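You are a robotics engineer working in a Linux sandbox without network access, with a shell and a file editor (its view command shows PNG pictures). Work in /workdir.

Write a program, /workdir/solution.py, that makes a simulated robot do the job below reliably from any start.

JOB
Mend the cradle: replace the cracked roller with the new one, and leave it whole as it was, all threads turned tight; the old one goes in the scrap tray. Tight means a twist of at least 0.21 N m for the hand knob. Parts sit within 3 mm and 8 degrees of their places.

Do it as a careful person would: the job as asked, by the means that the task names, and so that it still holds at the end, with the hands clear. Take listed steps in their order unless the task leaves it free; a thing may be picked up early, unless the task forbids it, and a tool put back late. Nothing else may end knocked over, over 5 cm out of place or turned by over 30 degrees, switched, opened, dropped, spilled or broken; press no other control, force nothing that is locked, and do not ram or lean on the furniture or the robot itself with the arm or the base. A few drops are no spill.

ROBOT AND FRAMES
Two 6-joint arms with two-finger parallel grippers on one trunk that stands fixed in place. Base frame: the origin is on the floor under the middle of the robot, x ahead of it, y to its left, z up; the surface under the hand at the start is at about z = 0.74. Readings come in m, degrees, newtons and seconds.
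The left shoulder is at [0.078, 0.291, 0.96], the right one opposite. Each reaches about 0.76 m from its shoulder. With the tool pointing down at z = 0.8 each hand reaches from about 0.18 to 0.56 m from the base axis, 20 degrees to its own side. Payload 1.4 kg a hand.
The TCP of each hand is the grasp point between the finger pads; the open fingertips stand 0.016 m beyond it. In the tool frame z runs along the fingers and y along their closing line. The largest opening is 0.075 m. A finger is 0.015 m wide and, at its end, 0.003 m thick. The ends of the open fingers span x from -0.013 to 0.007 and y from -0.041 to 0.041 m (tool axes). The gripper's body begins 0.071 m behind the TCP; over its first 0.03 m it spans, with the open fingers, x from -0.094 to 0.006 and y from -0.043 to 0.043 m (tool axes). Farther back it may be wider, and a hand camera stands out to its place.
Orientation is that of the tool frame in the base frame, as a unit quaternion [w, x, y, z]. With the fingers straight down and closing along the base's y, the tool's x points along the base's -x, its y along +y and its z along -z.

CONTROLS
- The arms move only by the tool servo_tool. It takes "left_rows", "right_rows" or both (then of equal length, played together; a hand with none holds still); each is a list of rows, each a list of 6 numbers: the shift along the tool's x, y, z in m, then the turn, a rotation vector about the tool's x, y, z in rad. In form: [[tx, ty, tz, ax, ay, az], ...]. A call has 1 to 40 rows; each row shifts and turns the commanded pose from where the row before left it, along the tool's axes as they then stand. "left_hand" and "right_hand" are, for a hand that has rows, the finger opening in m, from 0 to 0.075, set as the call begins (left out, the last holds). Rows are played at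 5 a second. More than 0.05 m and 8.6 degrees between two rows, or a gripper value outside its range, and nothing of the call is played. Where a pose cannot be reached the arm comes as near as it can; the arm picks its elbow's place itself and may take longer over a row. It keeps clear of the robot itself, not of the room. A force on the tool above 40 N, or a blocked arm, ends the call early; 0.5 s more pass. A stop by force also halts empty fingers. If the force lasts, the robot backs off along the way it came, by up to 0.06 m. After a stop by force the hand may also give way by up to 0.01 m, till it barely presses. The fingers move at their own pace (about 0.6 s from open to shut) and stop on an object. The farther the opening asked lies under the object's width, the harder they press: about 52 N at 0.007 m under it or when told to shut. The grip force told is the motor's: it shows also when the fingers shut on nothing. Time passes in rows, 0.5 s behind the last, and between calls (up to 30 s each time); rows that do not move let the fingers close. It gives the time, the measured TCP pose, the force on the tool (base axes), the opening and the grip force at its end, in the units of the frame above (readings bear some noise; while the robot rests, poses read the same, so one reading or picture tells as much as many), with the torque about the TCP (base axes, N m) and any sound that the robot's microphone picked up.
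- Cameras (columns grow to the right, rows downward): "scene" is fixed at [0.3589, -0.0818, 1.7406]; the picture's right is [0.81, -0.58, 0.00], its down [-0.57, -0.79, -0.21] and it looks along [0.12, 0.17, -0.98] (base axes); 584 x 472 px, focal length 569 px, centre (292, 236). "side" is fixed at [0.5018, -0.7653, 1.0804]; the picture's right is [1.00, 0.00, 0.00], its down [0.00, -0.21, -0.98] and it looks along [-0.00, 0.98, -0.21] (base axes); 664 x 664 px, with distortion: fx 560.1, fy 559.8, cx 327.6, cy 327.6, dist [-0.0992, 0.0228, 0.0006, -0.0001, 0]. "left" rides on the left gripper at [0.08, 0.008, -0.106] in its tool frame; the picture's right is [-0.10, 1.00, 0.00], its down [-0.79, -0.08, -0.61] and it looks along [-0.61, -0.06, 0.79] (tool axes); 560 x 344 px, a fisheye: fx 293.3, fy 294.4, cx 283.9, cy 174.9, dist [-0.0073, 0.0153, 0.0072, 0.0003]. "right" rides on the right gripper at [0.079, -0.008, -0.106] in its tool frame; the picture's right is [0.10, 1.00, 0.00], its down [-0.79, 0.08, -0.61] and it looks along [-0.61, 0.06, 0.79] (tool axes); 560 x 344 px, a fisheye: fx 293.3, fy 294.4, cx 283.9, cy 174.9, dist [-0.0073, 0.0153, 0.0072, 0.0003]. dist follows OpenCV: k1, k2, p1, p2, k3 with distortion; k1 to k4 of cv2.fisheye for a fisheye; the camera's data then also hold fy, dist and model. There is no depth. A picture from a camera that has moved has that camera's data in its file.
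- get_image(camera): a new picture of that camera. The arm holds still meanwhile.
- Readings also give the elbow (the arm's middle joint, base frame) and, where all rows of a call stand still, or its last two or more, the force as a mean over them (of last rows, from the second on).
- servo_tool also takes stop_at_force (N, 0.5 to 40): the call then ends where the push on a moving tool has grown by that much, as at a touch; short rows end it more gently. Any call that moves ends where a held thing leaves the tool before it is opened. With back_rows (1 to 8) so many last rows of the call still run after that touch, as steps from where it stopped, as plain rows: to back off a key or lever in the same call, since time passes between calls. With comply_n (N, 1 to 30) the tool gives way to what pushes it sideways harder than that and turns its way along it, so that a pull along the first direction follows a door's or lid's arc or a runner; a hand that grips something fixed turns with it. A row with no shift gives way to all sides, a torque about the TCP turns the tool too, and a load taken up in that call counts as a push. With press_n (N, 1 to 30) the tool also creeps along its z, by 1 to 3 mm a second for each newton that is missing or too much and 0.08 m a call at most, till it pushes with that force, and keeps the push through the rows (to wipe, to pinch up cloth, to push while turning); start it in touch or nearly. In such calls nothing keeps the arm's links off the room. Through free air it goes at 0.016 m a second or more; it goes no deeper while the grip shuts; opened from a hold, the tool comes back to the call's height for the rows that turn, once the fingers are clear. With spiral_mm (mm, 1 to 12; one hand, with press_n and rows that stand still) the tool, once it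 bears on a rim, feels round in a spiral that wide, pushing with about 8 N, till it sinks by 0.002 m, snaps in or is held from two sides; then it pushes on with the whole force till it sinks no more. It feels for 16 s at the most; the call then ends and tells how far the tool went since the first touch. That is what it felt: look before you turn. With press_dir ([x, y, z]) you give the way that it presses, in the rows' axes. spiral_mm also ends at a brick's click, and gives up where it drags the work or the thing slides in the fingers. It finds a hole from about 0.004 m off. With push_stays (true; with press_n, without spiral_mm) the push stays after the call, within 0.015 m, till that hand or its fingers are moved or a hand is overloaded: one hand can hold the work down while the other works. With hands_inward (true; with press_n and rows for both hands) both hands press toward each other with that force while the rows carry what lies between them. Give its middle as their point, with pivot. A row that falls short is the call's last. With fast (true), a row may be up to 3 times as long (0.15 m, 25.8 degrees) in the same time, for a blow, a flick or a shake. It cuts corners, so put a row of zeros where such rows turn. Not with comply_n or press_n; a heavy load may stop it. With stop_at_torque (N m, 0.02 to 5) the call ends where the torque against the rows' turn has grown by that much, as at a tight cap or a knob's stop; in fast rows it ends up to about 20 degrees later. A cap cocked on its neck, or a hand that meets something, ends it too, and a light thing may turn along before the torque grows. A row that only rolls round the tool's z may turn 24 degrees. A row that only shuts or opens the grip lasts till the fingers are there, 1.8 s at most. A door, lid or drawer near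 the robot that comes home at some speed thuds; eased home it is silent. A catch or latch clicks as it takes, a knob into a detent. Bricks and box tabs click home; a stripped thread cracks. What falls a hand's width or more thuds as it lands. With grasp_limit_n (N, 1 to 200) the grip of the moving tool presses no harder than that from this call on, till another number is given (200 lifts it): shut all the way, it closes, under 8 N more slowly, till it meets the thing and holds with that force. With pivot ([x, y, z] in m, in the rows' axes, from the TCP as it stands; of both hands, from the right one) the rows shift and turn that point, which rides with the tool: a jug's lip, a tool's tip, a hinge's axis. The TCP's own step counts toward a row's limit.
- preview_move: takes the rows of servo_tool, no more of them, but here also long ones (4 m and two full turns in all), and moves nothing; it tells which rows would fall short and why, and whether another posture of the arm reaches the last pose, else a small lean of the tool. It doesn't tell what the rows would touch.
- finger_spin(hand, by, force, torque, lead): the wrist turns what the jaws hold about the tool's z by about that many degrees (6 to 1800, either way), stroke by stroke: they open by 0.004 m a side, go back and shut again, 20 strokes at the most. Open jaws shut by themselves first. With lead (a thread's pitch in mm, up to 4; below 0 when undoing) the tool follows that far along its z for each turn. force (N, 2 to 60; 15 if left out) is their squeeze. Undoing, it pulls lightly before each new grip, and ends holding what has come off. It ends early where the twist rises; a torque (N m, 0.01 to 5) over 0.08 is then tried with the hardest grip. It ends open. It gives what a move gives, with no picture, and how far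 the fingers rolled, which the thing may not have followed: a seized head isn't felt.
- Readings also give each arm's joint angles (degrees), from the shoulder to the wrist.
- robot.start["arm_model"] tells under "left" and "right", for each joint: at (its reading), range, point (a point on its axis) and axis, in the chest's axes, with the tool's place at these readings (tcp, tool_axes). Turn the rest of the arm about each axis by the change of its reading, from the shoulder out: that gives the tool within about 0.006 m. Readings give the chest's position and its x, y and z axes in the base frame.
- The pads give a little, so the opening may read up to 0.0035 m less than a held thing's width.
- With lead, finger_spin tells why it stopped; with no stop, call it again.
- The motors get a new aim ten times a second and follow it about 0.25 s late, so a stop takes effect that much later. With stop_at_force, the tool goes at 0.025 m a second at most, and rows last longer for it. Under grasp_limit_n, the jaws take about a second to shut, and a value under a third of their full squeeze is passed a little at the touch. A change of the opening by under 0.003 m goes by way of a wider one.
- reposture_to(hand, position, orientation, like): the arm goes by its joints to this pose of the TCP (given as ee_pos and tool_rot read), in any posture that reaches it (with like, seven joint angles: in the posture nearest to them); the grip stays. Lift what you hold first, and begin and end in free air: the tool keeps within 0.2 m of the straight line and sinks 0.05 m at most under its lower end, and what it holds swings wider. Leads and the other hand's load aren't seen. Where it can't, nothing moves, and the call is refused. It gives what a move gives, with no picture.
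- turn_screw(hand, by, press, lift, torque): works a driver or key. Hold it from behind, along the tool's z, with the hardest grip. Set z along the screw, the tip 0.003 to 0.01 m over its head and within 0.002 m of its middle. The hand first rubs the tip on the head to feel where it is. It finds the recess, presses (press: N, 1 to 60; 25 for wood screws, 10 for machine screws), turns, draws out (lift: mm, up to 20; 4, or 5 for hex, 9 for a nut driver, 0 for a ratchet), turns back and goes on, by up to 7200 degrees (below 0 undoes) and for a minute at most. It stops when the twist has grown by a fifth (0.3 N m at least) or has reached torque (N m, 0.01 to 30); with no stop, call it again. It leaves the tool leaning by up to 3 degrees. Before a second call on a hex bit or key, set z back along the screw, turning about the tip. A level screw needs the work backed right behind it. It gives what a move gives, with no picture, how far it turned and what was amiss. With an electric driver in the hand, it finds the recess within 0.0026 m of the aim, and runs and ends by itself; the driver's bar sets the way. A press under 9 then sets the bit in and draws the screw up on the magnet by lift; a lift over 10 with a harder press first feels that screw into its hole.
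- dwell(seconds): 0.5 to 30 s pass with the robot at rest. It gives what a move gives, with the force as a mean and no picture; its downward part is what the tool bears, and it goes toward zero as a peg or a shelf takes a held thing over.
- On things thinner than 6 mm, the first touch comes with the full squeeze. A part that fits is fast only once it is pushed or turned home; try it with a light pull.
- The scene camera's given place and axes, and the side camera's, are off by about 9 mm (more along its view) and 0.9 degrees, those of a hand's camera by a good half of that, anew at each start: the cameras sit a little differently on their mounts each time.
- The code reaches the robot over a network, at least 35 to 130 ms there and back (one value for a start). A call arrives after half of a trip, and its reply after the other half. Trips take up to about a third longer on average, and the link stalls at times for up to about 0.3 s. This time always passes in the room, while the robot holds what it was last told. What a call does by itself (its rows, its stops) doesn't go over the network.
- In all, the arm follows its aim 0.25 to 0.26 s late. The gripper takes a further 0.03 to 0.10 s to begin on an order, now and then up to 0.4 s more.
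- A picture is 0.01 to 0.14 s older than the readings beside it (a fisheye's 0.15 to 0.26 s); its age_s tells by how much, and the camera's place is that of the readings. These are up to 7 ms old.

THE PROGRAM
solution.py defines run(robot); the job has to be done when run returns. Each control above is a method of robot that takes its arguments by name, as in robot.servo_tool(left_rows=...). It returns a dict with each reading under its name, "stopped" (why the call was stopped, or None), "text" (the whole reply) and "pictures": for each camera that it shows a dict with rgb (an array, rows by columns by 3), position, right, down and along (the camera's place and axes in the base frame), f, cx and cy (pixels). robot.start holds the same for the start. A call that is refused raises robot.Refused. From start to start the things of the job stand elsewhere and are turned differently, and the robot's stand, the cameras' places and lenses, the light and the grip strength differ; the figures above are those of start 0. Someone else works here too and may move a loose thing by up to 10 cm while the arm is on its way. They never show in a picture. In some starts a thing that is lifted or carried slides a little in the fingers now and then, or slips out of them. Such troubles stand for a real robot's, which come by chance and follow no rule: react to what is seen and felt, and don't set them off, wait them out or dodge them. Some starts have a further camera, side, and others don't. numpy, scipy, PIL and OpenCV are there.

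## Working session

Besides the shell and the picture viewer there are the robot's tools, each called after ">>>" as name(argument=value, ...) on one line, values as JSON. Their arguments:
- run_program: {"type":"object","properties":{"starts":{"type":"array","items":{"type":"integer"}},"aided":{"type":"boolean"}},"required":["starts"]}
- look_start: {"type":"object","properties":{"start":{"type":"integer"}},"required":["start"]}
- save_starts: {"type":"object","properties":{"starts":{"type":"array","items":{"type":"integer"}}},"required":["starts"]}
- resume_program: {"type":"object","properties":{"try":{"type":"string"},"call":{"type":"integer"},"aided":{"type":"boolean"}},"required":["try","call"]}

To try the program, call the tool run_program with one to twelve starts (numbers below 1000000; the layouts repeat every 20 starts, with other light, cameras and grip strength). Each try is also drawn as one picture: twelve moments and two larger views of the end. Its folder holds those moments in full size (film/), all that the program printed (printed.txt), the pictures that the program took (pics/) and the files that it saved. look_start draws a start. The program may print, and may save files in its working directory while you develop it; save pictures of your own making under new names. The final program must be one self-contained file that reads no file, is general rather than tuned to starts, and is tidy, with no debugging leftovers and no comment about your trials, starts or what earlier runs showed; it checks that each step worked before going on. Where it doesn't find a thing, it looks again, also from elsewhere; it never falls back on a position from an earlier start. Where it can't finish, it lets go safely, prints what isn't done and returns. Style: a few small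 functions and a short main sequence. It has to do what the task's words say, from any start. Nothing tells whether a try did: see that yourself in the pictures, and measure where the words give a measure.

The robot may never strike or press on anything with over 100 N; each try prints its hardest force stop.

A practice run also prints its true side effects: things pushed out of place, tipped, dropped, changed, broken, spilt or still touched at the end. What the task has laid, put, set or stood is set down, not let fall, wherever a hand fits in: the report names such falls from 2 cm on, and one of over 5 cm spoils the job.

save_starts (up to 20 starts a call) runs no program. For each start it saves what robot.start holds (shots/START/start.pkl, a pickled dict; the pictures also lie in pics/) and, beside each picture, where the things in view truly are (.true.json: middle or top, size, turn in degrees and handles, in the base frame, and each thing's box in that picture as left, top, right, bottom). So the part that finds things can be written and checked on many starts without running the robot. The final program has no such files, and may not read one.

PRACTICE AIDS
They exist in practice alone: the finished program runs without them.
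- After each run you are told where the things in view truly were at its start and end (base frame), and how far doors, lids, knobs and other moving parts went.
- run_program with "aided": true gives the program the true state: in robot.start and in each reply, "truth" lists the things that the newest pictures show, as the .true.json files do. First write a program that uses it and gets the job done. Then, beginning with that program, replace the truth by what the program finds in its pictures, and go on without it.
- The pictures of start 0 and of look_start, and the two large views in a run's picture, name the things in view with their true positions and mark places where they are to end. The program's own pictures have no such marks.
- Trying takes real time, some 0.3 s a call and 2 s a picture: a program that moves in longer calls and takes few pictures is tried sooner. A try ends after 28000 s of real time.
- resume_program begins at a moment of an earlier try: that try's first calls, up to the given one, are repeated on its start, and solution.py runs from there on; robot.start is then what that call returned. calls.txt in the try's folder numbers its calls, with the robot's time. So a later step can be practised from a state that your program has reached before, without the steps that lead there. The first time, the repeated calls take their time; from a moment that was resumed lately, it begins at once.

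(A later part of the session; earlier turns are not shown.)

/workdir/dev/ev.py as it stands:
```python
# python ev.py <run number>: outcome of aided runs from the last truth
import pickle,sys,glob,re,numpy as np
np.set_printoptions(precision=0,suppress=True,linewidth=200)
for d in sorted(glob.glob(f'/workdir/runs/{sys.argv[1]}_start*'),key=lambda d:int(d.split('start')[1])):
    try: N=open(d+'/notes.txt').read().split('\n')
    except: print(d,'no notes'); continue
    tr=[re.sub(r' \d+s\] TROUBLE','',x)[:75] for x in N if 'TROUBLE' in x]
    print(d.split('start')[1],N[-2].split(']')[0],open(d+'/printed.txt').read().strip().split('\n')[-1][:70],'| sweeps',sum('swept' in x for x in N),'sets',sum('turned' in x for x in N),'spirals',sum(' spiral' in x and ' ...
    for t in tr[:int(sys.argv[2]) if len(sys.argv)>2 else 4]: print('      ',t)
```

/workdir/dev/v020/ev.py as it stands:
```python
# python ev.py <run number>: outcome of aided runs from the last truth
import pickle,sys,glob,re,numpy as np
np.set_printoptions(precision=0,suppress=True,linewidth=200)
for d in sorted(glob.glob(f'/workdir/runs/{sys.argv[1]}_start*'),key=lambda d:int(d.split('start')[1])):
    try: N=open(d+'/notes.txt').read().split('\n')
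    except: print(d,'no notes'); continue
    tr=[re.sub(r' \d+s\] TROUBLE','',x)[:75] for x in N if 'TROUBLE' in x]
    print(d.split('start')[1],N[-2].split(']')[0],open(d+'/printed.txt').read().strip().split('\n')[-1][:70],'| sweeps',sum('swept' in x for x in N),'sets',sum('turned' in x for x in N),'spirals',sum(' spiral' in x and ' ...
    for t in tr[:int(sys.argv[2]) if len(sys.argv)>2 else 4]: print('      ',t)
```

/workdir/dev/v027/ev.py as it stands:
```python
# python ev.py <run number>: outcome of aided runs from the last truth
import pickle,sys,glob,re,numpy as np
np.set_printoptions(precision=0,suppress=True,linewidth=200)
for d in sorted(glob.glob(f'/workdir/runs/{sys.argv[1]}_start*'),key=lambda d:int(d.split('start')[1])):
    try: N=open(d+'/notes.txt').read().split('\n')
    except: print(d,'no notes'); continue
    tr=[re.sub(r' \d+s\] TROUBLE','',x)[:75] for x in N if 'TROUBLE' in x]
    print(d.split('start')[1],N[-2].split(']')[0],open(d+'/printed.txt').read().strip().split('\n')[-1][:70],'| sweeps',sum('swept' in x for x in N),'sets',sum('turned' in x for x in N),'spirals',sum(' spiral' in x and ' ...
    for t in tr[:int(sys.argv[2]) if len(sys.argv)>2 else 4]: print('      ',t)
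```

>>> run_program(starts=[100,109,106,137,101,104,107,108,110,111,113,119], aided=true)

```text
start 100: the program ran to its end; ended at 2273 s after 1267 calls; force stops 0; side effects: none; picture: runs/029_start100/film.png
truly, at the start (base frame, m): roller cradle middle [0.475, 0.062, 0.775], turned -28.0 degrees; roller middle [0.426, 0.088, 0.782], turned -28.0 degrees; roller middle [0.745, -0.065, 0.764], turned -24.0 degrees; roller middle [0.524, 0.035, 0.782], turned -28.0 degrees; keeper frame middle [0.475, 0.062, 0.807], turned -28.0 degrees; hand knob middle [0.385, 0.11, 0.806], turned -28.0 degrees; hand knob middle [0.565, 0.013, 0.806], turned -28.0 degrees; cracked roller middle [0.475, 0.062, 0.782], turned -28.0 degrees; turn scrap top [0.322, 0.246, 0.744], turned -60.0 degrees; scrap tray middle [0.322, 0.246, 0.757], turned -60.0 degrees
truly, at the end (base frame, m): roller cradle middle [0.475, 0.06, 0.775], turned -29.0 degrees; roller middle [0.425, 0.088, 0.782], turned -29.0 degrees; roller middle [0.475, 0.06, 0.782], turned -29.0 degrees; roller middle [0.525, 0.034, 0.782], turned -29.0 degrees; keeper frame middle [0.474, 0.061, 0.807], turned -29.0 degrees; hand knob middle [0.385, 0.11, 0.806], turned 35.0 degrees; hand knob middle [0.564, 0.011, 0.806], turned -38.0 degrees; cracked roller middle [0.317, 0.248, 0.768], turned -60.0 degrees; turn scrap top [0.322, 0.246, 0.744], turned -60.0 degrees; scrap tray middle [0.322, 0.246, 0.757], turned -60.0 degrees
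Trouble: the left arm stopped in row 10 (left hand): the held thing left the tool; the commanded pose is now the measured one
Trouble: the cracked roller is not where it was
The cradle is mended.

start 109: the program ran to its end; ended at 2327 s after 1354 calls; force stops 0; side effects: none; picture: runs/029_start109/film.png
truly, at the start (base frame, m): roller cradle middle [0.504, 0.057, 0.775], turned -23.0 degrees; roller middle [0.453, 0.08, 0.782], turned -23.0 degrees; roller middle [0.746, -0.235, 0.767], turned -168.0 degrees; roller middle [0.556, 0.035, 0.782], turned -23.0 degrees; keeper frame middle [0.504, 0.057, 0.807], turned -23.0 degrees; hand knob middle [0.411, 0.098, 0.806], turned -23.0 degrees; hand knob middle [0.598, 0.017, 0.806], turned -23.0 degrees; cracked roller middle [0.504, 0.057, 0.782], turned -23.0 degrees; turn scrap top [0.269, 0.165, 0.744], turned -51.0 degrees; scrap tray middle [0.269, 0.165, 0.757], turned -51.0 degrees; roller leaflet middle [0.659, 0.301, 0.873], turned -40.0 degrees
truly, at the end (base frame, m): roller cradle middle [0.504, 0.057, 0.775], turned -24.0 degrees; roller middle [0.452, 0.08, 0.782], turned -24.0 degrees; roller middle [0.504, 0.057, 0.782], turned -24.0 degrees; roller middle [0.555, 0.035, 0.782], turned -24.0 degrees; keeper frame middle [0.505, 0.056, 0.807], turned -23.0 degrees; hand knob middle [0.411, 0.098, 0.806], turned 37.0 degrees; hand knob middle [0.598, 0.016, 0.806], turned -10.0 degrees; cracked roller middle [0.279, 0.172, 0.768], turned -51.0 degrees; turn scrap top [0.269, 0.165, 0.744], turned -51.0 degrees
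Trouble: the keeper frame is not where it was
The cradle is mended.

start 106: the program ran to its end; ended at 1431 s after 888 calls; force stops 0; side effects: none; picture: runs/029_start106/film.png
truly, at the start (base frame, m): roller cradle middle [0.428, -0.221, 0.775], turned -72.0 degrees; roller middle [0.41, -0.167, 0.782], turned -72.0 degrees; roller middle [0.329, -0.447, 0.764], turned 102.0 degrees; roller middle [0.445, -0.274, 0.782], turned -72.0 degrees; keeper frame middle [0.428, -0.221, 0.807], turned -72.0 degrees; hand knob middle [0.396, -0.124, 0.806], turned -72.0 degrees; hand knob middle [0.459, -0.318, 0.806], turned -72.0 degrees; cracked roller middle [0.428, -0.221, 0.782], turned -72.0 degrees; turn scrap top [0.307, 0.029, 0.744], turned -112.0 degrees; scrap tray middle [0.307, 0.029, 0.757], turned -112.0 degrees; spares tray middle [0.376, -0.648, 0.746], turned -103.0 degrees; roller leaflet middle [0.683, -0.301, 0.873], turned -87.0 degrees
truly, at the end (base frame, m): roller cradle middle [0.428, -0.22, 0.775], turned -72.0 degrees; roller middle [0.411, -0.168, 0.782], turned -72.0 degrees; roller middle [0.429, -0.219, 0.782], turned 108.0 degrees; roller middle [0.445, -0.274, 0.782], turned -72.0 degrees; keeper frame middle [0.429, -0.221, 0.807], turned -72.0 degrees; hand knob middle [0.396, -0.123, 0.806], turned -177.0 degrees; hand knob middle [0.459, -0.317, 0.806], turned 175.0 degrees; cracked roller middle [0.302, 0.03, 0.768], turned -112.0 degrees; turn scrap top [0.307, 0.029, 0.744], turned -112.0 degrees; spares tray middle [0.376, -0.648, 0.746], turned -103.0 degrees
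The cradle is mended.

start 137: the program ran to its end; ended at 1944 s after 1080 calls; force stops 0; side effects: none; picture: runs/029_start137/film.png
truly, at the start (base frame, m): roller cradle middle [0.491, -0.075, 0.775], turned -39.0 degrees; roller middle [0.448, -0.039, 0.782], turned -39.0 degrees; roller middle [0.611, -0.22, 0.764], turned -51.0 degrees; roller middle [0.534, -0.111, 0.782], turned -39.0 degrees; keeper frame middle [0.491, -0.075, 0.807], turned -39.0 degrees; hand knob middle [0.412, -0.01, 0.806], turned -39.0 degrees; hand knob middle [0.57, -0.14, 0.806], turned -39.0 degrees; cracked roller middle [0.491, -0.075, 0.782], turned -39.0 degrees; turn scrap top [0.193, 0.196, 0.744], turned -74.0 degrees; scrap tray middle [0.193, 0.196, 0.757], turned -74.0 degrees; roller leaflet middle [0.664, 0.197, 0.873], turned -44.0 degrees; spares tray middle [0.693, -0.252, 0.746], turned -57.0 degrees
truly, at the end (base frame, m): roller cradle middle [0.491, -0.075, 0.775], turned -40.0 degrees; roller middle [0.448, -0.039, 0.782], turned -40.0 degrees; roller middle [0.492, -0.074, 0.782], turned -40.0 degrees; roller middle [0.534, -0.11, 0.782], turned -40.0 degrees; keeper frame middle [0.492, -0.075, 0.807], turned -39.0 degrees; hand knob middle [0.413, -0.01, 0.806], turned 25.0 degrees; hand knob middle [0.57, -0.14, 0.806], turned 169.0 degrees; cracked roller middle [0.243, 0.208, 0.768], turned -73.0 degrees; turn scrap top [0.225, 0.208, 0.744], turned -74.0 degrees; scrap tray middle [0.225, 0.208, 0.757], turned -74.0 degrees
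The cradle is mended.

start 101: the program ran to its end; ended at 1787 s after 993 calls; force stops 0; side effects: none; picture: runs/029_start101/film.png
truly, at the start (base frame, m): roller cradle middle [0.479, 0.113, 0.775], turned -22.0 degrees; roller middle [0.427, 0.134, 0.782], turned -22.0 degrees; roller middle [0.586, -0.117, 0.764], turned -137.0 degrees; roller middle [0.531, 0.093, 0.782], turned -22.0 degrees; keeper frame middle [0.479, 0.113, 0.807], turned -22.0 degrees; hand knob middle [0.384, 0.151, 0.806], turned -22.0 degrees; hand knob middle [0.573, 0.075, 0.806], turned -22.0 degrees; cracked roller middle [0.479, 0.113, 0.782], turned -22.0 degrees; turn scrap top [0.264, 0.291, 0.744], turned -84.0 degrees; scrap tray middle [0.264, 0.291, 0.757], turned -84.0 degrees; roller leaflet middle [0.681, 0.311, 0.873], turned -36.0 degrees
truly, at the end (base frame, m): roller cradle middle [0.479, 0.113, 0.775], turned -22.0 degrees; roller middle [0.426, 0.135, 0.782], turned -22.0 degrees; roller middle [0.479, 0.114, 0.782], turned -22.0 degrees; roller middle [0.53, 0.093, 0.782], turned -22.0 degrees; keeper frame middle [0.479, 0.113, 0.807], turned -22.0 degrees; hand knob middle [0.384, 0.151, 0.806], turned -154.0 degrees; hand knob middle [0.573, 0.076, 0.806], turned 12.0 degrees; cracked roller middle [0.273, 0.295, 0.768], turned 96.0 degrees; turn scrap top [0.264, 0.291, 0.744], turned -84.0 degrees; scrap tray middle [0.264, 0.291, 0.757], turned -84.0 degrees
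The cradle is mended.

start 104: the program ran to its end; ended at 2027 s after 1205 calls; force stops 0; side effects: none; picture: runs/029_start104/film.png
truly, at the start (base frame, m): roller cradle middle [0.427, 0.111, 0.775], turned -33.0 degrees; roller middle [0.38, 0.141, 0.782], turned -33.0 degrees; roller middle [0.629, -0.034, 0.764], turned 48.0 degrees; roller middle [0.474, 0.08, 0.782], turned -33.0 degrees; keeper frame middle [0.427, 0.111, 0.807], turned -33.0 degrees; hand knob middle [0.341, 0.166, 0.806], turned -33.0 degrees; hand knob middle [0.512, 0.055, 0.806], turned -33.0 degrees; cracked roller middle [0.427, 0.111, 0.782], turned -33.0 degrees; turn scrap top [0.233, 0.237, 0.744], turned -28.0 degrees; scrap tray middle [0.233, 0.237, 0.757], turned -28.0 degrees; roller leaflet middle [0.702, 0.176, 0.873], turned -42.0 degrees
truly, at the end (base frame, m): roller cradle middle [0.427, 0.11, 0.775], turned -33.0 degrees; roller middle [0.379, 0.141, 0.782], turned -33.0 degrees; roller middle [0.427, 0.111, 0.782], turned -33.0 degrees; roller middle [0.473, 0.08, 0.782], turned -33.0 degrees; keeper frame middle [0.427, 0.111, 0.807], turned -33.0 degrees; hand knob middle [0.341, 0.166, 0.806], turned 17.0 degrees; hand knob middle [0.513, 0.055, 0.806], turned -5.0 degrees; cracked roller middle [0.223, 0.242, 0.768], turned -28.0 degrees; turn scrap top [0.233, 0.236, 0.744], turned -28.0 degrees; scrap tray middle [0.233, 0.236, 0.757], turned -28.0 degrees
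Trouble: the cracked roller is not where it was
Trouble: the new roller is not where it was
Trouble: the fingers are not on the new roller
The cradle is mended.

start 107: the program ran to its end; ended at 1457 s after 891 calls; force stops 0; side effects: none; picture: runs/029_start107/film.png
truly, at the start (base frame, m): roller cradle middle [0.467, -0.368, 0.775], turned -81.0 degrees; roller middle [0.458, -0.312, 0.782], turned -81.0 degrees; roller middle [0.5, -0.654, 0.764], turned -80.0 degrees; roller middle [0.475, -0.423, 0.782], turned -81.0 degrees; keeper frame middle [0.467, -0.368, 0.807], turned -81.0 degrees; hand knob middle [0.451, -0.267, 0.806], turned -81.0 degrees; hand knob middle [0.482, -0.468, 0.806], turned -81.0 degrees; cracked roller middle [0.467, -0.368, 0.782], turned -81.0 degrees; turn scrap top [0.46, 0.079, 0.744], turned -108.0 degrees; scrap tray middle [0.46, 0.079, 0.757], turned -108.0 degrees; spares tray middle [0.44, -0.565, 0.746], turned -90.0 degrees
truly, at the end (base frame, m): roller cradle middle [0.467, -0.368, 0.775], turned -81.0 degrees; roller middle [0.458, -0.312, 0.782], turned -81.0 degrees; roller middle [0.468, -0.368, 0.782], turned -81.0 degrees; roller middle [0.475, -0.422, 0.782], turned -81.0 degrees; keeper frame middle [0.467, -0.368, 0.807], turned -81.0 degrees; hand knob middle [0.451, -0.267, 0.806], turned -172.0 degrees; hand knob middle [0.483, -0.469, 0.806], turned 34.0 degrees; cracked roller middle [0.459, 0.062, 0.768], turned -109.0 degrees; turn scrap top [0.46, 0.08, 0.744], turned -108.0 degrees; spares tray middle [0.44, -0.565, 0.746], turned -90.0 degrees
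Trouble: the cracked roller is not where it was
The cradle is mended.

start 108: the program ran to its end; ended at 2052 s after 1087 calls; force stops 0; side effects: none; picture: runs/029_start108/film.png
truly, at the start (base frame, m): roller cradle middle [0.479, 0.087, 0.775], turned -34.0 degrees; roller middle [0.433, 0.118, 0.782], turned -34.0 degrees; roller middle [0.644, -0.086, 0.764], turned 77.0 degrees; roller middle [0.526, 0.055, 0.782], turned -34.0 degrees; keeper frame middle [0.479, 0.087, 0.807], turned -34.0 degrees; hand knob middle [0.395, 0.144, 0.806], turned -34.0 degrees; hand knob middle [0.564, 0.03, 0.806], turned -34.0 degrees; cracked roller middle [0.479, 0.087, 0.782], turned -34.0 degrees; turn scrap top [0.26, 0.225, 0.744], turned -39.0 degrees; scrap tray middle [0.26, 0.225, 0.757], turned -39.0 degrees; roller leaflet middle [0.732, 0.175, 0.873], turned -50.0 degrees
truly, at the end (base frame, m): roller cradle middle [0.48, 0.087, 0.775], turned -34.0 degrees; roller middle [0.433, 0.119, 0.782], turned -34.0 degrees; roller middle [0.48, 0.088, 0.782], turned 145.0 degrees; roller middle [0.525, 0.056, 0.782], turned -34.0 degrees; keeper frame middle [0.481, 0.087, 0.807], turned -34.0 degrees; hand knob middle [0.395, 0.144, 0.806], turned -27.0 degrees; hand knob middle [0.564, 0.029, 0.806], turned -15.0 degrees; cracked roller middle [0.274, 0.214, 0.768], turned 141.0 degrees; turn scrap top [0.26, 0.225, 0.744], turned -39.0 degrees; scrap tray middle [0.26, 0.225, 0.757], turned -39.0 degrees
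The cradle is mended.

start 110: the program ran to its end; ended at 1542 s after 929 calls; force stops 0; side effects: none; picture: runs/029_start110/film.png
truly, at the start (base frame, m): roller cradle middle [0.287, -0.238, 0.775], turned -95.0 degrees; roller middle [0.292, -0.182, 0.782], turned -95.0 degrees; roller middle [0.327, -0.528, 0.768], turned 0.0 degrees; roller middle [0.283, -0.293, 0.782], turned -95.0 degrees; keeper frame middle [0.287, -0.238, 0.807], turned -95.0 degrees; hand knob middle [0.296, -0.136, 0.806], turned -95.0 degrees; hand knob middle [0.279, -0.339, 0.806], turned -95.0 degrees; cracked roller middle [0.287, -0.238, 0.782], turned -95.0 degrees; turn scrap top [0.357, 0.102, 0.744], turned -102.0 degrees; scrap tray middle [0.357, 0.102, 0.757], turned -102.0 degrees; spares tray middle [0.353, -0.564, 0.746], turned -84.0 degrees; roller leaflet middle [0.645, -0.156, 0.873], turned -71.0 degrees
truly, at the end (base frame, m): roller cradle middle [0.287, -0.237, 0.775], turned -95.0 degrees; roller middle [0.292, -0.181, 0.782], turned -95.0 degrees; roller middle [0.287, -0.236, 0.782], turned 85.0 degrees; roller middle [0.283, -0.292, 0.782], turned -95.0 degrees; keeper frame middle [0.288, -0.236, 0.807], turned -95.0 degrees; hand knob middle [0.296, -0.136, 0.806], turned -40.0 degrees; hand knob middle [0.279, -0.339, 0.806], turned 128.0 degrees; cracked roller middle [0.357, 0.091, 0.768], turned -102.0 degrees; turn scrap top [0.357, 0.102, 0.744], turned -102.0 degrees; spares tray middle [0.353, -0.564, 0.746], turned -84.0 degrees
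The cradle is mended.

start 111: the program ran to its end; ended at 1172 s after 628 calls; force stops 0; side effects: none; picture: runs/029_start111/film.png
truly, at the start (base frame, m): roller cradle middle [0.505, 0.021, 0.775], turned -11.0 degrees; roller middle [0.45, 0.032, 0.782], turned -11.0 degrees; roller middle [0.6, -0.257, 0.767], turned 83.0 degrees; roller middle [0.56, 0.011, 0.782], turned -11.0 degrees; keeper frame middle [0.505, 0.021, 0.807], turned -11.0 degrees; hand knob middle [0.405, 0.041, 0.806], turned -11.0 degrees; hand knob middle [0.605, 0.002, 0.806], turned -11.0 degrees; cracked roller middle [0.505, 0.021, 0.782], turned -11.0 degrees; turn scrap top [0.275, 0.193, 0.744], turned -23.0 degrees; scrap tray middle [0.275, 0.193, 0.757], turned -23.0 degrees; roller leaflet middle [0.638, 0.278, 0.873], turned -44.0 degrees; spares tray middle [0.686, -0.204, 0.746], turned -40.0 degrees
truly, at the end (base frame, m): roller cradle middle [0.504, 0.019, 0.775], turned -12.0 degrees; roller middle [0.448, 0.031, 0.782], turned -12.0 degrees; roller middle [0.6, -0.257, 0.767], turned 83.0 degrees; roller middle [0.558, 0.008, 0.782], turned -12.0 degrees; keeper frame middle [0.504, 0.019, 0.807], turned -12.0 degrees; hand knob middle [0.404, 0.04, 0.811], turned -13.0 degrees; hand knob middle [0.578, -0.143, 0.748], turned -63.0 degrees; cracked roller middle [0.503, 0.019, 0.782], turned -12.0 degrees; turn scrap top [0.275, 0.193, 0.744], turned -23.0 degrees
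Trouble: the fingers are not on the hand knob
Trouble: the fingers are not on the hand knob
Trouble: the fingers are not on the hand knob
Trouble: the left arm stopped in row 2 (left hand): the held thing left the tool; the commanded pose is now the measured one
Trouble: the fingers are not on the hand knob
Not done: unscrew the second knob; lift the frame off; lay the cracked roller in the scrap tray; put the new roller in; put the frame back; set the second knob on; set the first knob on; tighten the first knob; tighten the second knob; look the work over

start 113: the program ran to its end; ended at 2501 s after 1479 calls; force stops 0; side effects: none; picture: runs/029_start113/film.png
truly, at the start (base frame, m): roller cradle middle [0.511, 0.034, 0.775], turned -39.0 degrees; roller middle [0.467, 0.069, 0.782], turned -39.0 degrees; roller middle [0.657, -0.123, 0.764], turned 1.0 degrees; roller middle [0.555, -0.001, 0.782], turned -39.0 degrees; keeper frame middle [0.511, 0.034, 0.807], turned -39.0 degrees; hand knob middle [0.431, 0.098, 0.806], turned -39.0 degrees; hand knob middle [0.591, -0.029, 0.806], turned -39.0 degrees; cracked roller middle [0.511, 0.034, 0.782], turned -39.0 degrees; turn scrap top [0.3, 0.205, 0.744], turned -31.0 degrees; scrap tray middle [0.3, 0.205, 0.757], turned -31.0 degrees
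truly, at the end (base frame, m): roller cradle middle [0.51, 0.034, 0.775], turned -39.0 degrees; roller middle [0.467, 0.068, 0.782], turned -39.0 degrees; roller middle [0.51, 0.034, 0.782], turned -39.0 degrees; roller middle [0.554, -0.002, 0.782], turned -39.0 degrees; keeper frame middle [0.512, 0.034, 0.807], turned -39.0 degrees; hand knob middle [0.431, 0.098, 0.806], turned -45.0 degrees; hand knob middle [0.59, -0.03, 0.807], turned -75.0 degrees; cracked roller middle [0.301, 0.204, 0.768], turned -31.0 degrees; turn scrap top [0.3, 0.205, 0.744], turned -31.0 degrees; scrap tray middle [0.3, 0.205, 0.757], turned -31.0 degrees
Trouble: a hand knob does not go onto its stud
The cradle is mended.

start 119: the program ran to its end; ended at 1574 s after 982 calls; force stops 0; side effects: none; picture: runs/029_start119/film.png
truly, at the start (base frame, m): roller cradle middle [0.361, -0.275, 0.775], turned -31.0 degrees; roller middle [0.314, -0.246, 0.782], turned -31.0 degrees; roller middle [0.439, -0.707, 0.767], turned -151.0 degrees; roller middle [0.409, -0.304, 0.782], turned -31.0 degrees; keeper frame middle [0.361, -0.275, 0.807], turned -31.0 degrees; hand knob middle [0.274, -0.222, 0.806], turned -31.0 degrees; hand knob middle [0.448, -0.328, 0.806], turned -31.0 degrees; cracked roller middle [0.361, -0.275, 0.782], turned -31.0 degrees; turn scrap top [0.35, 0.007, 0.744], turned -78.0 degrees; scrap tray middle [0.35, 0.007, 0.757], turned -78.0 degrees; roller leaflet middle [0.665, -0.451, 0.873], turned -99.0 degrees
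truly, at the end (base frame, m): roller cradle middle [0.362, -0.275, 0.775], turned -31.0 degrees; roller middle [0.315, -0.246, 0.782], turned -31.0 degrees; roller middle [0.362, -0.274, 0.782], turned -32.0 degrees; roller middle [0.41, -0.304, 0.782], turned -31.0 degrees; keeper frame middle [0.361, -0.275, 0.807], turned -31.0 degrees; hand knob middle [0.275, -0.222, 0.806], turned -120.0 degrees; hand knob middle [0.449, -0.328, 0.806], turned -78.0 degrees; cracked roller middle [0.352, 0.008, 0.768], turned -78.0 degrees; turn scrap top [0.35, 0.007, 0.744], turned -78.0 degrees; spares tray middle [0.356, -0.674, 0.746], turned -82.0 degrees
Trouble: the hand knob is not where it was
The cradle is mended.
```

```bash
cd /workdir/dev && ls /workdir /workdir/dev; cat nn.sh; python ev.py 029
```

```text
/workdir:
dev
pics
runs
shots
solution.py
start0
v

/workdir/dev:
a1.py
a2.py
a3.py
a4.py
a5.py
a6.py
a7.py
alld.sh
arm.py
asl.pkl
bench.py
build.sh
bundle.py
cf.py
chain.py
coll.py
d1.py
d10.py
d2.py
d3.py
d4.py
d5.py
d6.py
d7.py
d8.py
d9.py
dry.py
dv.py
e1.py
e2.py
ed.py
ef.py
ef2.py
ef3.py
ef4.py
err.pkl
ev.py
ex1.py
ex10.py
ex11.py
ex12.py
ex13.py
ex14.py
ex15.py
ex16.py
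ex2.py
ex3.py
ex4.py
ex5.py
ex6.py
ex7.py
ex8.py
ex9.py
exl.py
exlib.py
eye.py
f1.py
fake.py
fing.py
fitting.py
fr
fr.pkl
fr.py
fr2.py
geo.py
hb.py
head.py
hz.py
ih.py
ik.py
job.py
k1.py
kin.py
knobs.py
l1.py
lint.py
m1.py
m2.py
mk.sh
mkpark.py
mont.py
moves.py
nn.sh
ov.py
ovs.py
parked.pkl
pk
plan.py
plans.py
q1.py
q2.py
r1.py
reach.py
reach2.py
rec.py
res.py
rp.py
s1.py
s2.py
scenes.pkl
shapes.py
t1.py
t10.py
t11.py
t12.py
t13.py
t14.py
t15.py
t16.py
t17.py
t18.py
t2.py
t3.py
t4.py
t5.py
t6.py
t7.py
t8.py
t9.py
things.py
top.py
tr.py
u1.py
u10.py
u2.py
u3.py
u4.py
u5.py
u6.py
u7.py
u8.py
u9.py
v0.py
v012
v013
v016
v019
v020
v021
v023
v027
v1.py
w1.py
w2.py
w3.py
w4.py
w5.py
w6.py
x1.py
x2.py
x3.py
x4.py
z1.py
#!/bin/bash
# nn.sh run/start from to [pattern to drop]
awk -F'[][ ]' -v a=$2 -v b=$3 '($2>=a && $2<=b)' /workdir/runs/${1/\//_start}/notes.txt | grep -v -E "${4:-land|sink|travel| cal |stroke |STOP|arrived|risen}" | sed -e 's/ [0-9]*s\] */] /' -e 's/  */ /g' | cut -c1-${5:-150}
100 [1267 2272s The cradle is mended. | sweeps 0 sets 2 spirals 0 hovers 4
       [699 the left arm stopped in row 10 (left hand): the held thing left the to
       [745 the cracked roller is not where it was
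101 [993 1787s The cradle is mended. | sweeps 0 sets 2 spirals 0 hovers 4
104 [1205 2027s The cradle is mended. | sweeps 0 sets 6 spirals 0 hovers 8
       [505 the cracked roller is not where it was
       [529 the new roller is not where it was
       [546 the fingers are not on the new roller
106 [888 1431s The cradle is mended. | sweeps 0 sets 2 spirals 0 hovers 4
107 [891 1457s The cradle is mended. | sweeps 0 sets 2 spirals 0 hovers 4
       [405 the cracked roller is not where it was
108 [1087 2052s The cradle is mended. | sweeps 0 sets 2 spirals 3 hovers 5
109 [1354 2327s The cradle is mended. | sweeps 0 sets 2 spirals 0 hovers 4
       [757 the keeper frame is not where it was
110 [929 1542s The cradle is mended. | sweeps 0 sets 2 spirals 1 hovers 5
111 [626 1164s Not done: unscrew the second knob; lift the frame off; lay the cracked | sweeps 0 sets 0 spirals 0 hovers 0
       [484 the fingers are not on the hand knob
       [509 the fingers are not on the hand knob
       [534 the fingers are not on the hand knob
       [587 the left arm stopped in row 2 (left hand): the held thing left the too
113 [1479 2500s The cradle is mended. | sweeps 0 sets 8 spirals 0 hovers 10
       [1010 a hand knob does not go onto its stud
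119 [982 1574s The cradle is mended. | sweeps 0 sets 2 spirals 1 hovers 5
       [609 the hand knob is not where it was
137 [1080 1944s The cradle is mended. | sweeps 0 sets 2 spirals 0 hovers 4
```

```bash
cd /workdir/dev && cat knobs.py job.py
```

```text
# ------------------------------------------------------------------ the hand knobs

def arc(arm, axis, tilt, start, end, step, rise=0.0):
    """The postures that take the fingers round a knob from one heading to another."""
    shares = np.linspace(0, 1, int(np.ceil(abs(end - start) / step)) + 1)[1:]
    return arm.postures([shift(z=rise * s) @ axis @ knob_grasps([start + (end - start) * s], [tilt])[0] for s in shares])


def knob_axis(knob):
    return shift(*knob.pose[:3, 3])


def swing(knob, strokes, start, end):
    """Open the fingers and take them round the knob to the start of a stroke."""
    arm, over = strokes.arm, shift(z=0.012) @ knob_axis(knob)
    arm.grip(knob.opening)
    arm.follow(arc(arm, over, strokes.tilt, start, start + (end - start) / 100, strokes.step)
               + arc(arm, over, strokes.tilt, start, end, strokes.step), pace=20)
    arm.still()
    arm.land(knob_axis(knob) @ knob_grasps([end], [strokes.tilt])[0], within=0.003, tries=3)


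def engage(bench, knob, strokes, end):
    """Bring the open fingers round a knob on its stud, at this end of the strokes."""
    middle = (strokes.low + strokes.high) / 2
    reach_for(bench, strokes.arm, knob, inverse(knob.pose) @ knob_axis(knob) @ knob_grasps([middle], [strokes.tilt])[0])
    swing(knob, strokes, middle, end)


def unscrew(bench, knob):
    """Turn a knob off its stud and lay it on the table."""
    if knob.holder is not bench.cradle:
        return clear_away(bench, knob)
    strokes = plan_strokes(bench, knob)
    arm, span, grasp = strokes.arm, strokes.high - strokes.low, knob_grasps([0], [strokes.tilt])[0]
    engage(bench, knob, strokes, strokes.low)
    for _ in range(int(10 * 360 / span)):
        rise = PITCH * span / 360 * (knob.at[2, 3] < DECK + THREAD)
        arm.grip(0)
        arm.follow(arc(arm, knob_axis(knob), strokes.tilt, strokes.low, strokes.high, strokes.step, rise), pace=20)
        check_grip(arm, knob)
        knob.at = shift(z=rise) @ knob.at
        say("   stroke", arm.width, err(arm.pose, knob_axis(knob) @ knob_grasps([strokes.high], [strokes.tilt])[0]), "true", in_cradle(bench, knob))  #D
        if knob.at[2, 3] > DECK + THREAD - PITCH / 4 and arm.pull((knob_axis(knob) @ grasp)[2, 3]):
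            knob.at, knob.holder = inverse(grasp), arm
            bench.look(arm)
            return lay_aside(bench, knob)
        swing(knob, strokes, strokes.high, strokes.low)
    raise Trouble("a hand knob does not come off")


def resting(lie):
    """A knob's pose over the table when it lies turned over by so many degrees."""
    return shift(z=np.interp(lie, [0, 90, 180], [0.0105, 0.0144, 0.0053])) @ rolled(lie) @ shift(z=-0.0105)


def examine(bench, knob):
    """See from the side whether a knob stands upright, lies on its edge or lies upside down: 0, 90 or 180."""
    tools = knob.pose @ knob_grasps(range(0, 360, 15), [45])
    hand, tool = best_of(np.array([strain(bench, arm, tools, knob.opening) for arm in bench.hands]), "look at the hand knob")
    arm = bench.hands[hand]
    travel(bench, arm, tools[tool] @ shift(z=-0.035), opening=knob.opening)
    view = hand_view(arm, hand_picture(arm), arm.pose)
    fits = [(sight(view, upright(knob.at, TABLE) @ yawed(turn), placed(resting(lie), KNOB), knob.doubt, span=45), lie)
            for lie, turn in [(0, 0), (180, 0), *product([90], range(0, 360, 10))]]
    found, lie = max(fits, key=lambda each: each[0].share())
    say("   lies", lie, np.array([each[0].share() for each in fits[:2]]), "%.2f" % max(each[0].share() for each in fits[2:]), versus(bench, knob))  #D
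    shot(view, found)  #D
    if found.share() < 0.5:
        raise Trouble("a hand knob is not where it was")
    knob.at = found.pose
    return lie


def tip(bench, knob, lie):
    """Take a knob by its lobes, swing the hand over, and lay it down a quarter turn nearer to upright."""
    grasps, turns = np.array([pinch(0.012, 0, -35), pinch(0.012, 180, 45)]), knob.turns if lie == 180 else knob.turns[:1]
    costs = [strain(bench, arm, knob.pose @ turns[:, None] @ grasps, knob.opening) for arm in bench.hands]
    hand, turn, grasp = best_of(np.array(costs), "turn the hand knob over")
    knob.at, knob.parts = knob.at @ turns[turn], placed(resting(lie), KNOB)
    try:
        take(bench, bench.hands[hand], knob, grasps[grasp])
        knob.at, knob.parts = knob.at @ resting(lie) @ inverse(resting(lie - 80)), placed(resting(lie - 90), KNOB)
        lay_aside(bench, knob, grasps[grasp])
    finally:
        knob.parts = KNOB


def stand_up(bench, knob):
    """Get a knob that has fallen to stand upright on the table."""
    clear_away(bench, knob)
    for _ in range(4):
        lie = examine(bench, knob) if knob.fallen else 0
        if not lie:
            knob.fallen = False
            return
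        for lie in range(lie, 0, -90):
            tip(bench, knob, lie)
    raise Trouble("a hand knob does not stand upright")


def start_thread(bench, knob):
    """Set a knob on its stud and turn it, till it holds against a light pull."""
    if knob.holder is bench.cradle:
        return
    stand_up(bench, knob)
    strokes = plan_strokes(bench, knob)
    arm, grasps = strokes.arm, knob_grasps(range(0, 360, 15), [strokes.tilt])
    if strain(bench, arm, knob.pose @ grasps, knob.opening).min() > 8:
        bring_near(bench, knob, [(0, arm, grasp) for grasp in grasps])
    take(bench, arm, knob, grasps[best_of(strain(bench, arm, knob.pose @ grasps, knob.opening), "reach the hand knob")])
    start = np.clip(arm.true.azimuth(bench.seat(knob)), strokes.low + 30, strokes.high)
    for farther in knob.aims:
        hover(bench, knob, yawed(start + 90 - heading(bench.cradle.at[:, 0]) - heading(inverse(knob.at)[:, 1])), farther)
        arm.settle(0.023)
        axis = shift(*bench.seat(knob)[:3, 3] + THREAD * UP)
        say("   down", (knob.pose - axis)[:3, 3] * 1000, "true", in_cradle(bench, knob))  #D
        arm.follow(arc(arm, axis, strokes.tilt, start, strokes.low, 8, -0.002))
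        say("   turned", "true", in_cradle(bench, knob))  #D
        if not arm.pull((axis @ grasps[0])[2, 3]):
            bench.fitted(knob)
            return let_go(arm, knob)
    raise Trouble("a hand knob does not go onto its stud")


def tighten(bench, knob):
    """Turn a knob down its stud: in long strokes, then in short steps, and in very short ones once the twist grows,
    till it is well past what the job asks for."""
    start_thread(bench, knob)
    strokes = plan_strokes(bench, knob)
    arm, now, turned, twists = strokes.arm, strokes.high, 0, [0.08] * 3
    engage(bench, knob, strokes, now)
    while turned < 9 * 360:
        if now < strokes.low + 3:
            swing(knob, strokes, now, strokes.high)
            now = strokes.high
        if arm.opening:
            arm.grip(0)
        step = 4 if twists[-1] > np.median(twists) + 0.1 else 60 if knob.at[2, 3] > DECK + PITCH else 18
        step = min(step, now - strokes.low)
        arm.follow(arc(arm, knob_axis(knob), strokes.tilt, now, now - step, 8, -PITCH * step / 360))
        check_grip(arm, knob)
        now, turned, knob.at = now - step, turned + step, shift(z=max(-PITCH * step / 360, DECK - knob.at[2, 3])) @ knob.at
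        twists.append(arm.twist)
        say("   stroke %.0f now %.0f lag %.1f twist %.2f" % (step, now, (heading(arm.pose[:, 1]) - now) % 180 - 90, arm.twist), arm.width, "true", in_cradle(bench, knob), versus(bench, bench.cradle))  #D
        if twists[-1] > np.median(twists) + 0.33:
            say("   tight", turned, np.array(twists[-12:]), np.median(twists), "true", in_cradle(bench, knob))  #D
            if knob.at[2, 3] > DECK + 2 * PITCH:
                raise Trouble("a hand knob jams on its stud")
            return let_go(arm, knob)
    raise Trouble("a hand knob does not get tight")

# ------------------------------------------------------------------ the job

def get_ready(bench):
    """Find the things and calibrate the arms that can get at the cradle."""
    bench.survey()
    hands = [arm for arm in bench.arms if np.linalg.norm((bench.cradle.at[:3, 3] - arm.told.points[0])[:2]) < 0.66]
    bench.hands = [arm for arm in hands if calibrate(bench, arm)]
    if not bench.hands:
        raise Trouble("the cradle is out of reach")
    bench.tray_first = bench.tray.at


def room_from_trunk(bench, places):
    """How far a roller that is lowered to these places stays from the trunk."""
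    return apply(inverse(bench.trunk.at) @ places, bench.old.feet)[..., 0].min(-1) - SLAB.box[1, 0]


def draw_tray_out(bench):
    """If the tray stands under the trunk, draw it a little way out by its rim."""
    tray, first = bench.tray, bench.tray_first
    way = (apply(first, [0, 0.043 * np.sign(first[0, 1]), 0]) - tray.at[:3, 3]) * [1, 1, 0]
    if room_from_trunk(bench, tray.at) < 0.012 and 0.015 < np.linalg.norm(way) < 0.05:
        hand, grasp = best_of(pick_costs(bench, tray, tray.at, bench.hands), "reach the scrap tray")
        arm = bench.hands[hand]
        reach_for(bench, arm, tray, tray.grasps[grasp])
        arm.grip(0.01)
        arm.follow(arm.line(shift(*way) @ arm.pose, 0.005))
        tray.at = shift(*way) @ tray.at
        let_go(arm, tray)
        bench.survey()


def keep_room(bench):
    """Keep a place free for the frame. If the scene camera shows no good one, the hands look where it does not see."""
    ways, places = aside_costs(bench, bench.frame)
    for arm, place in all_round(bench, bench.cradle.at):
        worth = bench.unseen[around(place, 0.15)].mean() > 0.3 and bench.bare[around(place, 0.2)].sum() > 300
        if ways.min(initial=np.inf) > 4 and worth and (view := outlook(bench, arm, place)):
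            bench.bare |= bare_table(view, bench.bare) & bench.unseen & around(place, 0.3)
            ways, places = aside_costs(bench, bench.frame)
    bench.kept = grown(under(placed(places[best_of(ways, "put the keeper frame aside")[2]], bench.frame.parts)), 0.02)


def lay_out(bench):
    """If the new roller can only be had by an awkward grasp, lay it where it can be taken well."""
    clear_away(bench, bench.new)
    goals = shift(z=0.02) @ bench.seat(bench.new)[None]
    say("   direct %.1f" % carry_costs(bench, bench.new, goals).min())  #D
    if carry_costs(bench, bench.new, goals).min() > 5:
        bring_near(bench, bench.new, ways_to(bench, bench.new, goals))


def in_tray(bench):
    bench.need(bench.old)
    old = inverse(bench.tray.at) @ bench.old.pose
    return (abs(old[:2, 3]) < 0.04).all() and abs(old[1, 1]) > 0.8


def scrap_old_roller(bench):
    old = bench.old
    if in_tray(bench):
        return
    spots = np.array([shift(x, y, old.height + 0.004) for x, y in [(0, 0), *circle(0.011, 4)]])
    room = room_from_trunk(bench, bench.tray.at @ spots)
    goals = spots[room >= min(0.025, room.max())]
    fetch(bench, old, bench.tray.at @ goals)
    index, turn = best_turn(bench, old, bench.tray.at @ goals)
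    travel(bench, old.holder, shift(z=0.06) @ bench.tray.at @ goals[index] @ old.turns[turn] @ inverse(old.at))
    bench.look(old.holder, bench.tray, span=45)
    set_down(bench, old, *(bench.tray.at @ spot @ old.turns[turn] for spot in (goals[index], spots[0])))
    if not in_tray(bench):
        raise Trouble("the cracked roller is not in the tray")


def put_back(bench, thing):
    """Fit the new roller or the frame into the cradle."""
    fetch(bench, thing, bench.seat(thing)[None])
    arm = thing.holder
    insert(bench, thing, thing.turns[best_turn(bench, thing, bench.seat(thing)[None])[1]])
    bench.fitted(thing)
    let_go(arm, thing)
    say("   put", in_cradle(bench, thing))  #D


def look_over(bench):
    """With the hands clear, see that the cradle is whole and that the cracked roller still lies in the tray."""
    bench.survey()
    if not in_tray(bench):
        scrap_old_roller(bench)
        bench.survey()


def free_hand(bench, arm):
    """Get a hand empty and clear. What has slipped out is lost; what does not follow a pull sits in the cradle."""
    arm.hold()
    for load in bench.held(arm):
        if not load.width[0] < arm.width < load.width[1]:
            load.lose()
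        elif np.linalg.norm((load.pose - bench.seat(load))[:3, 3]) < 0.02 and not arm.pull():
            bench.fitted(load)
    if not bench.held(arm) and arm.opening < 0.02:
        arm.release(min(OPEN, arm.width + 0.014))
    if arm.pose[2, 3] < TABLE + 0.14:
        arm.rise(0.03)
    for load in bench.held(arm):
        lay_aside(bench, load)


def attempt(bench, step, *arguments, tries=5):
    """Do a step; after trouble, free the hands, look at the table anew and do it again. Tells whether it got done."""
    for count in range(tries):
        try:
            say("STEP", step.__name__)  #D
            if count:
                for arm in bench.arms:
                    if not arm.parked:
                        free_hand(bench, arm)
                bench.survey()
            step(bench, *arguments)
            return True
        except (Trouble, bench.robot.Refused) as trouble:
            say("TROUBLE", trouble)  #D
            print("Trouble:", trouble)
    return False


def give_up(bench):
    """Put down what the hands hold, if need be where they are, and get them clear."""
    for arm in bench.arms:
        if not arm.parked:
            with suppress(Trouble, bench.robot.Refused):
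                free_hand(bench, arm)
            with suppress(Trouble, bench.robot.Refused):
                for load in bench.held(arm):
                    arm.settle(0.3)
                    load.lose()
                    let_go(arm, load)
                park(bench, arm)


def job(robot):
    bench = Bench(robot)
    first, second = bench.knobs
    steps = {"find the cradle and its parts": (get_ready,),
             "make the scrap tray ready": (draw_tray_out,),
             "find room for the frame": (keep_room,),
             "lay the new roller ready": (lay_out,),
             "unscrew the first knob": (unscrew, first),
             "unscrew the second knob": (unscrew, second),
             "lift the frame off": (clear_away, bench.frame),
             "lay the cracked roller in the scrap tray": (scrap_old_roller,),
             "put the new roller in": (put_back, bench.new),
             "put the frame back": (put_back, bench.frame),
             "set the second knob on": (start_thread, second),
             "set the first knob on": (start_thread, first),
             "tighten the first knob": (tighten, first),
             "tighten the second knob": (tighten, second),
             "look the work over": (look_over,)}
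    for done, step in enumerate(steps.values()):
        if not attempt(bench, *step):
            give_up(bench)
            print("Not done:", "; ".join(list(steps)[done:]))
            return
    print("The cradle is mended.")
```

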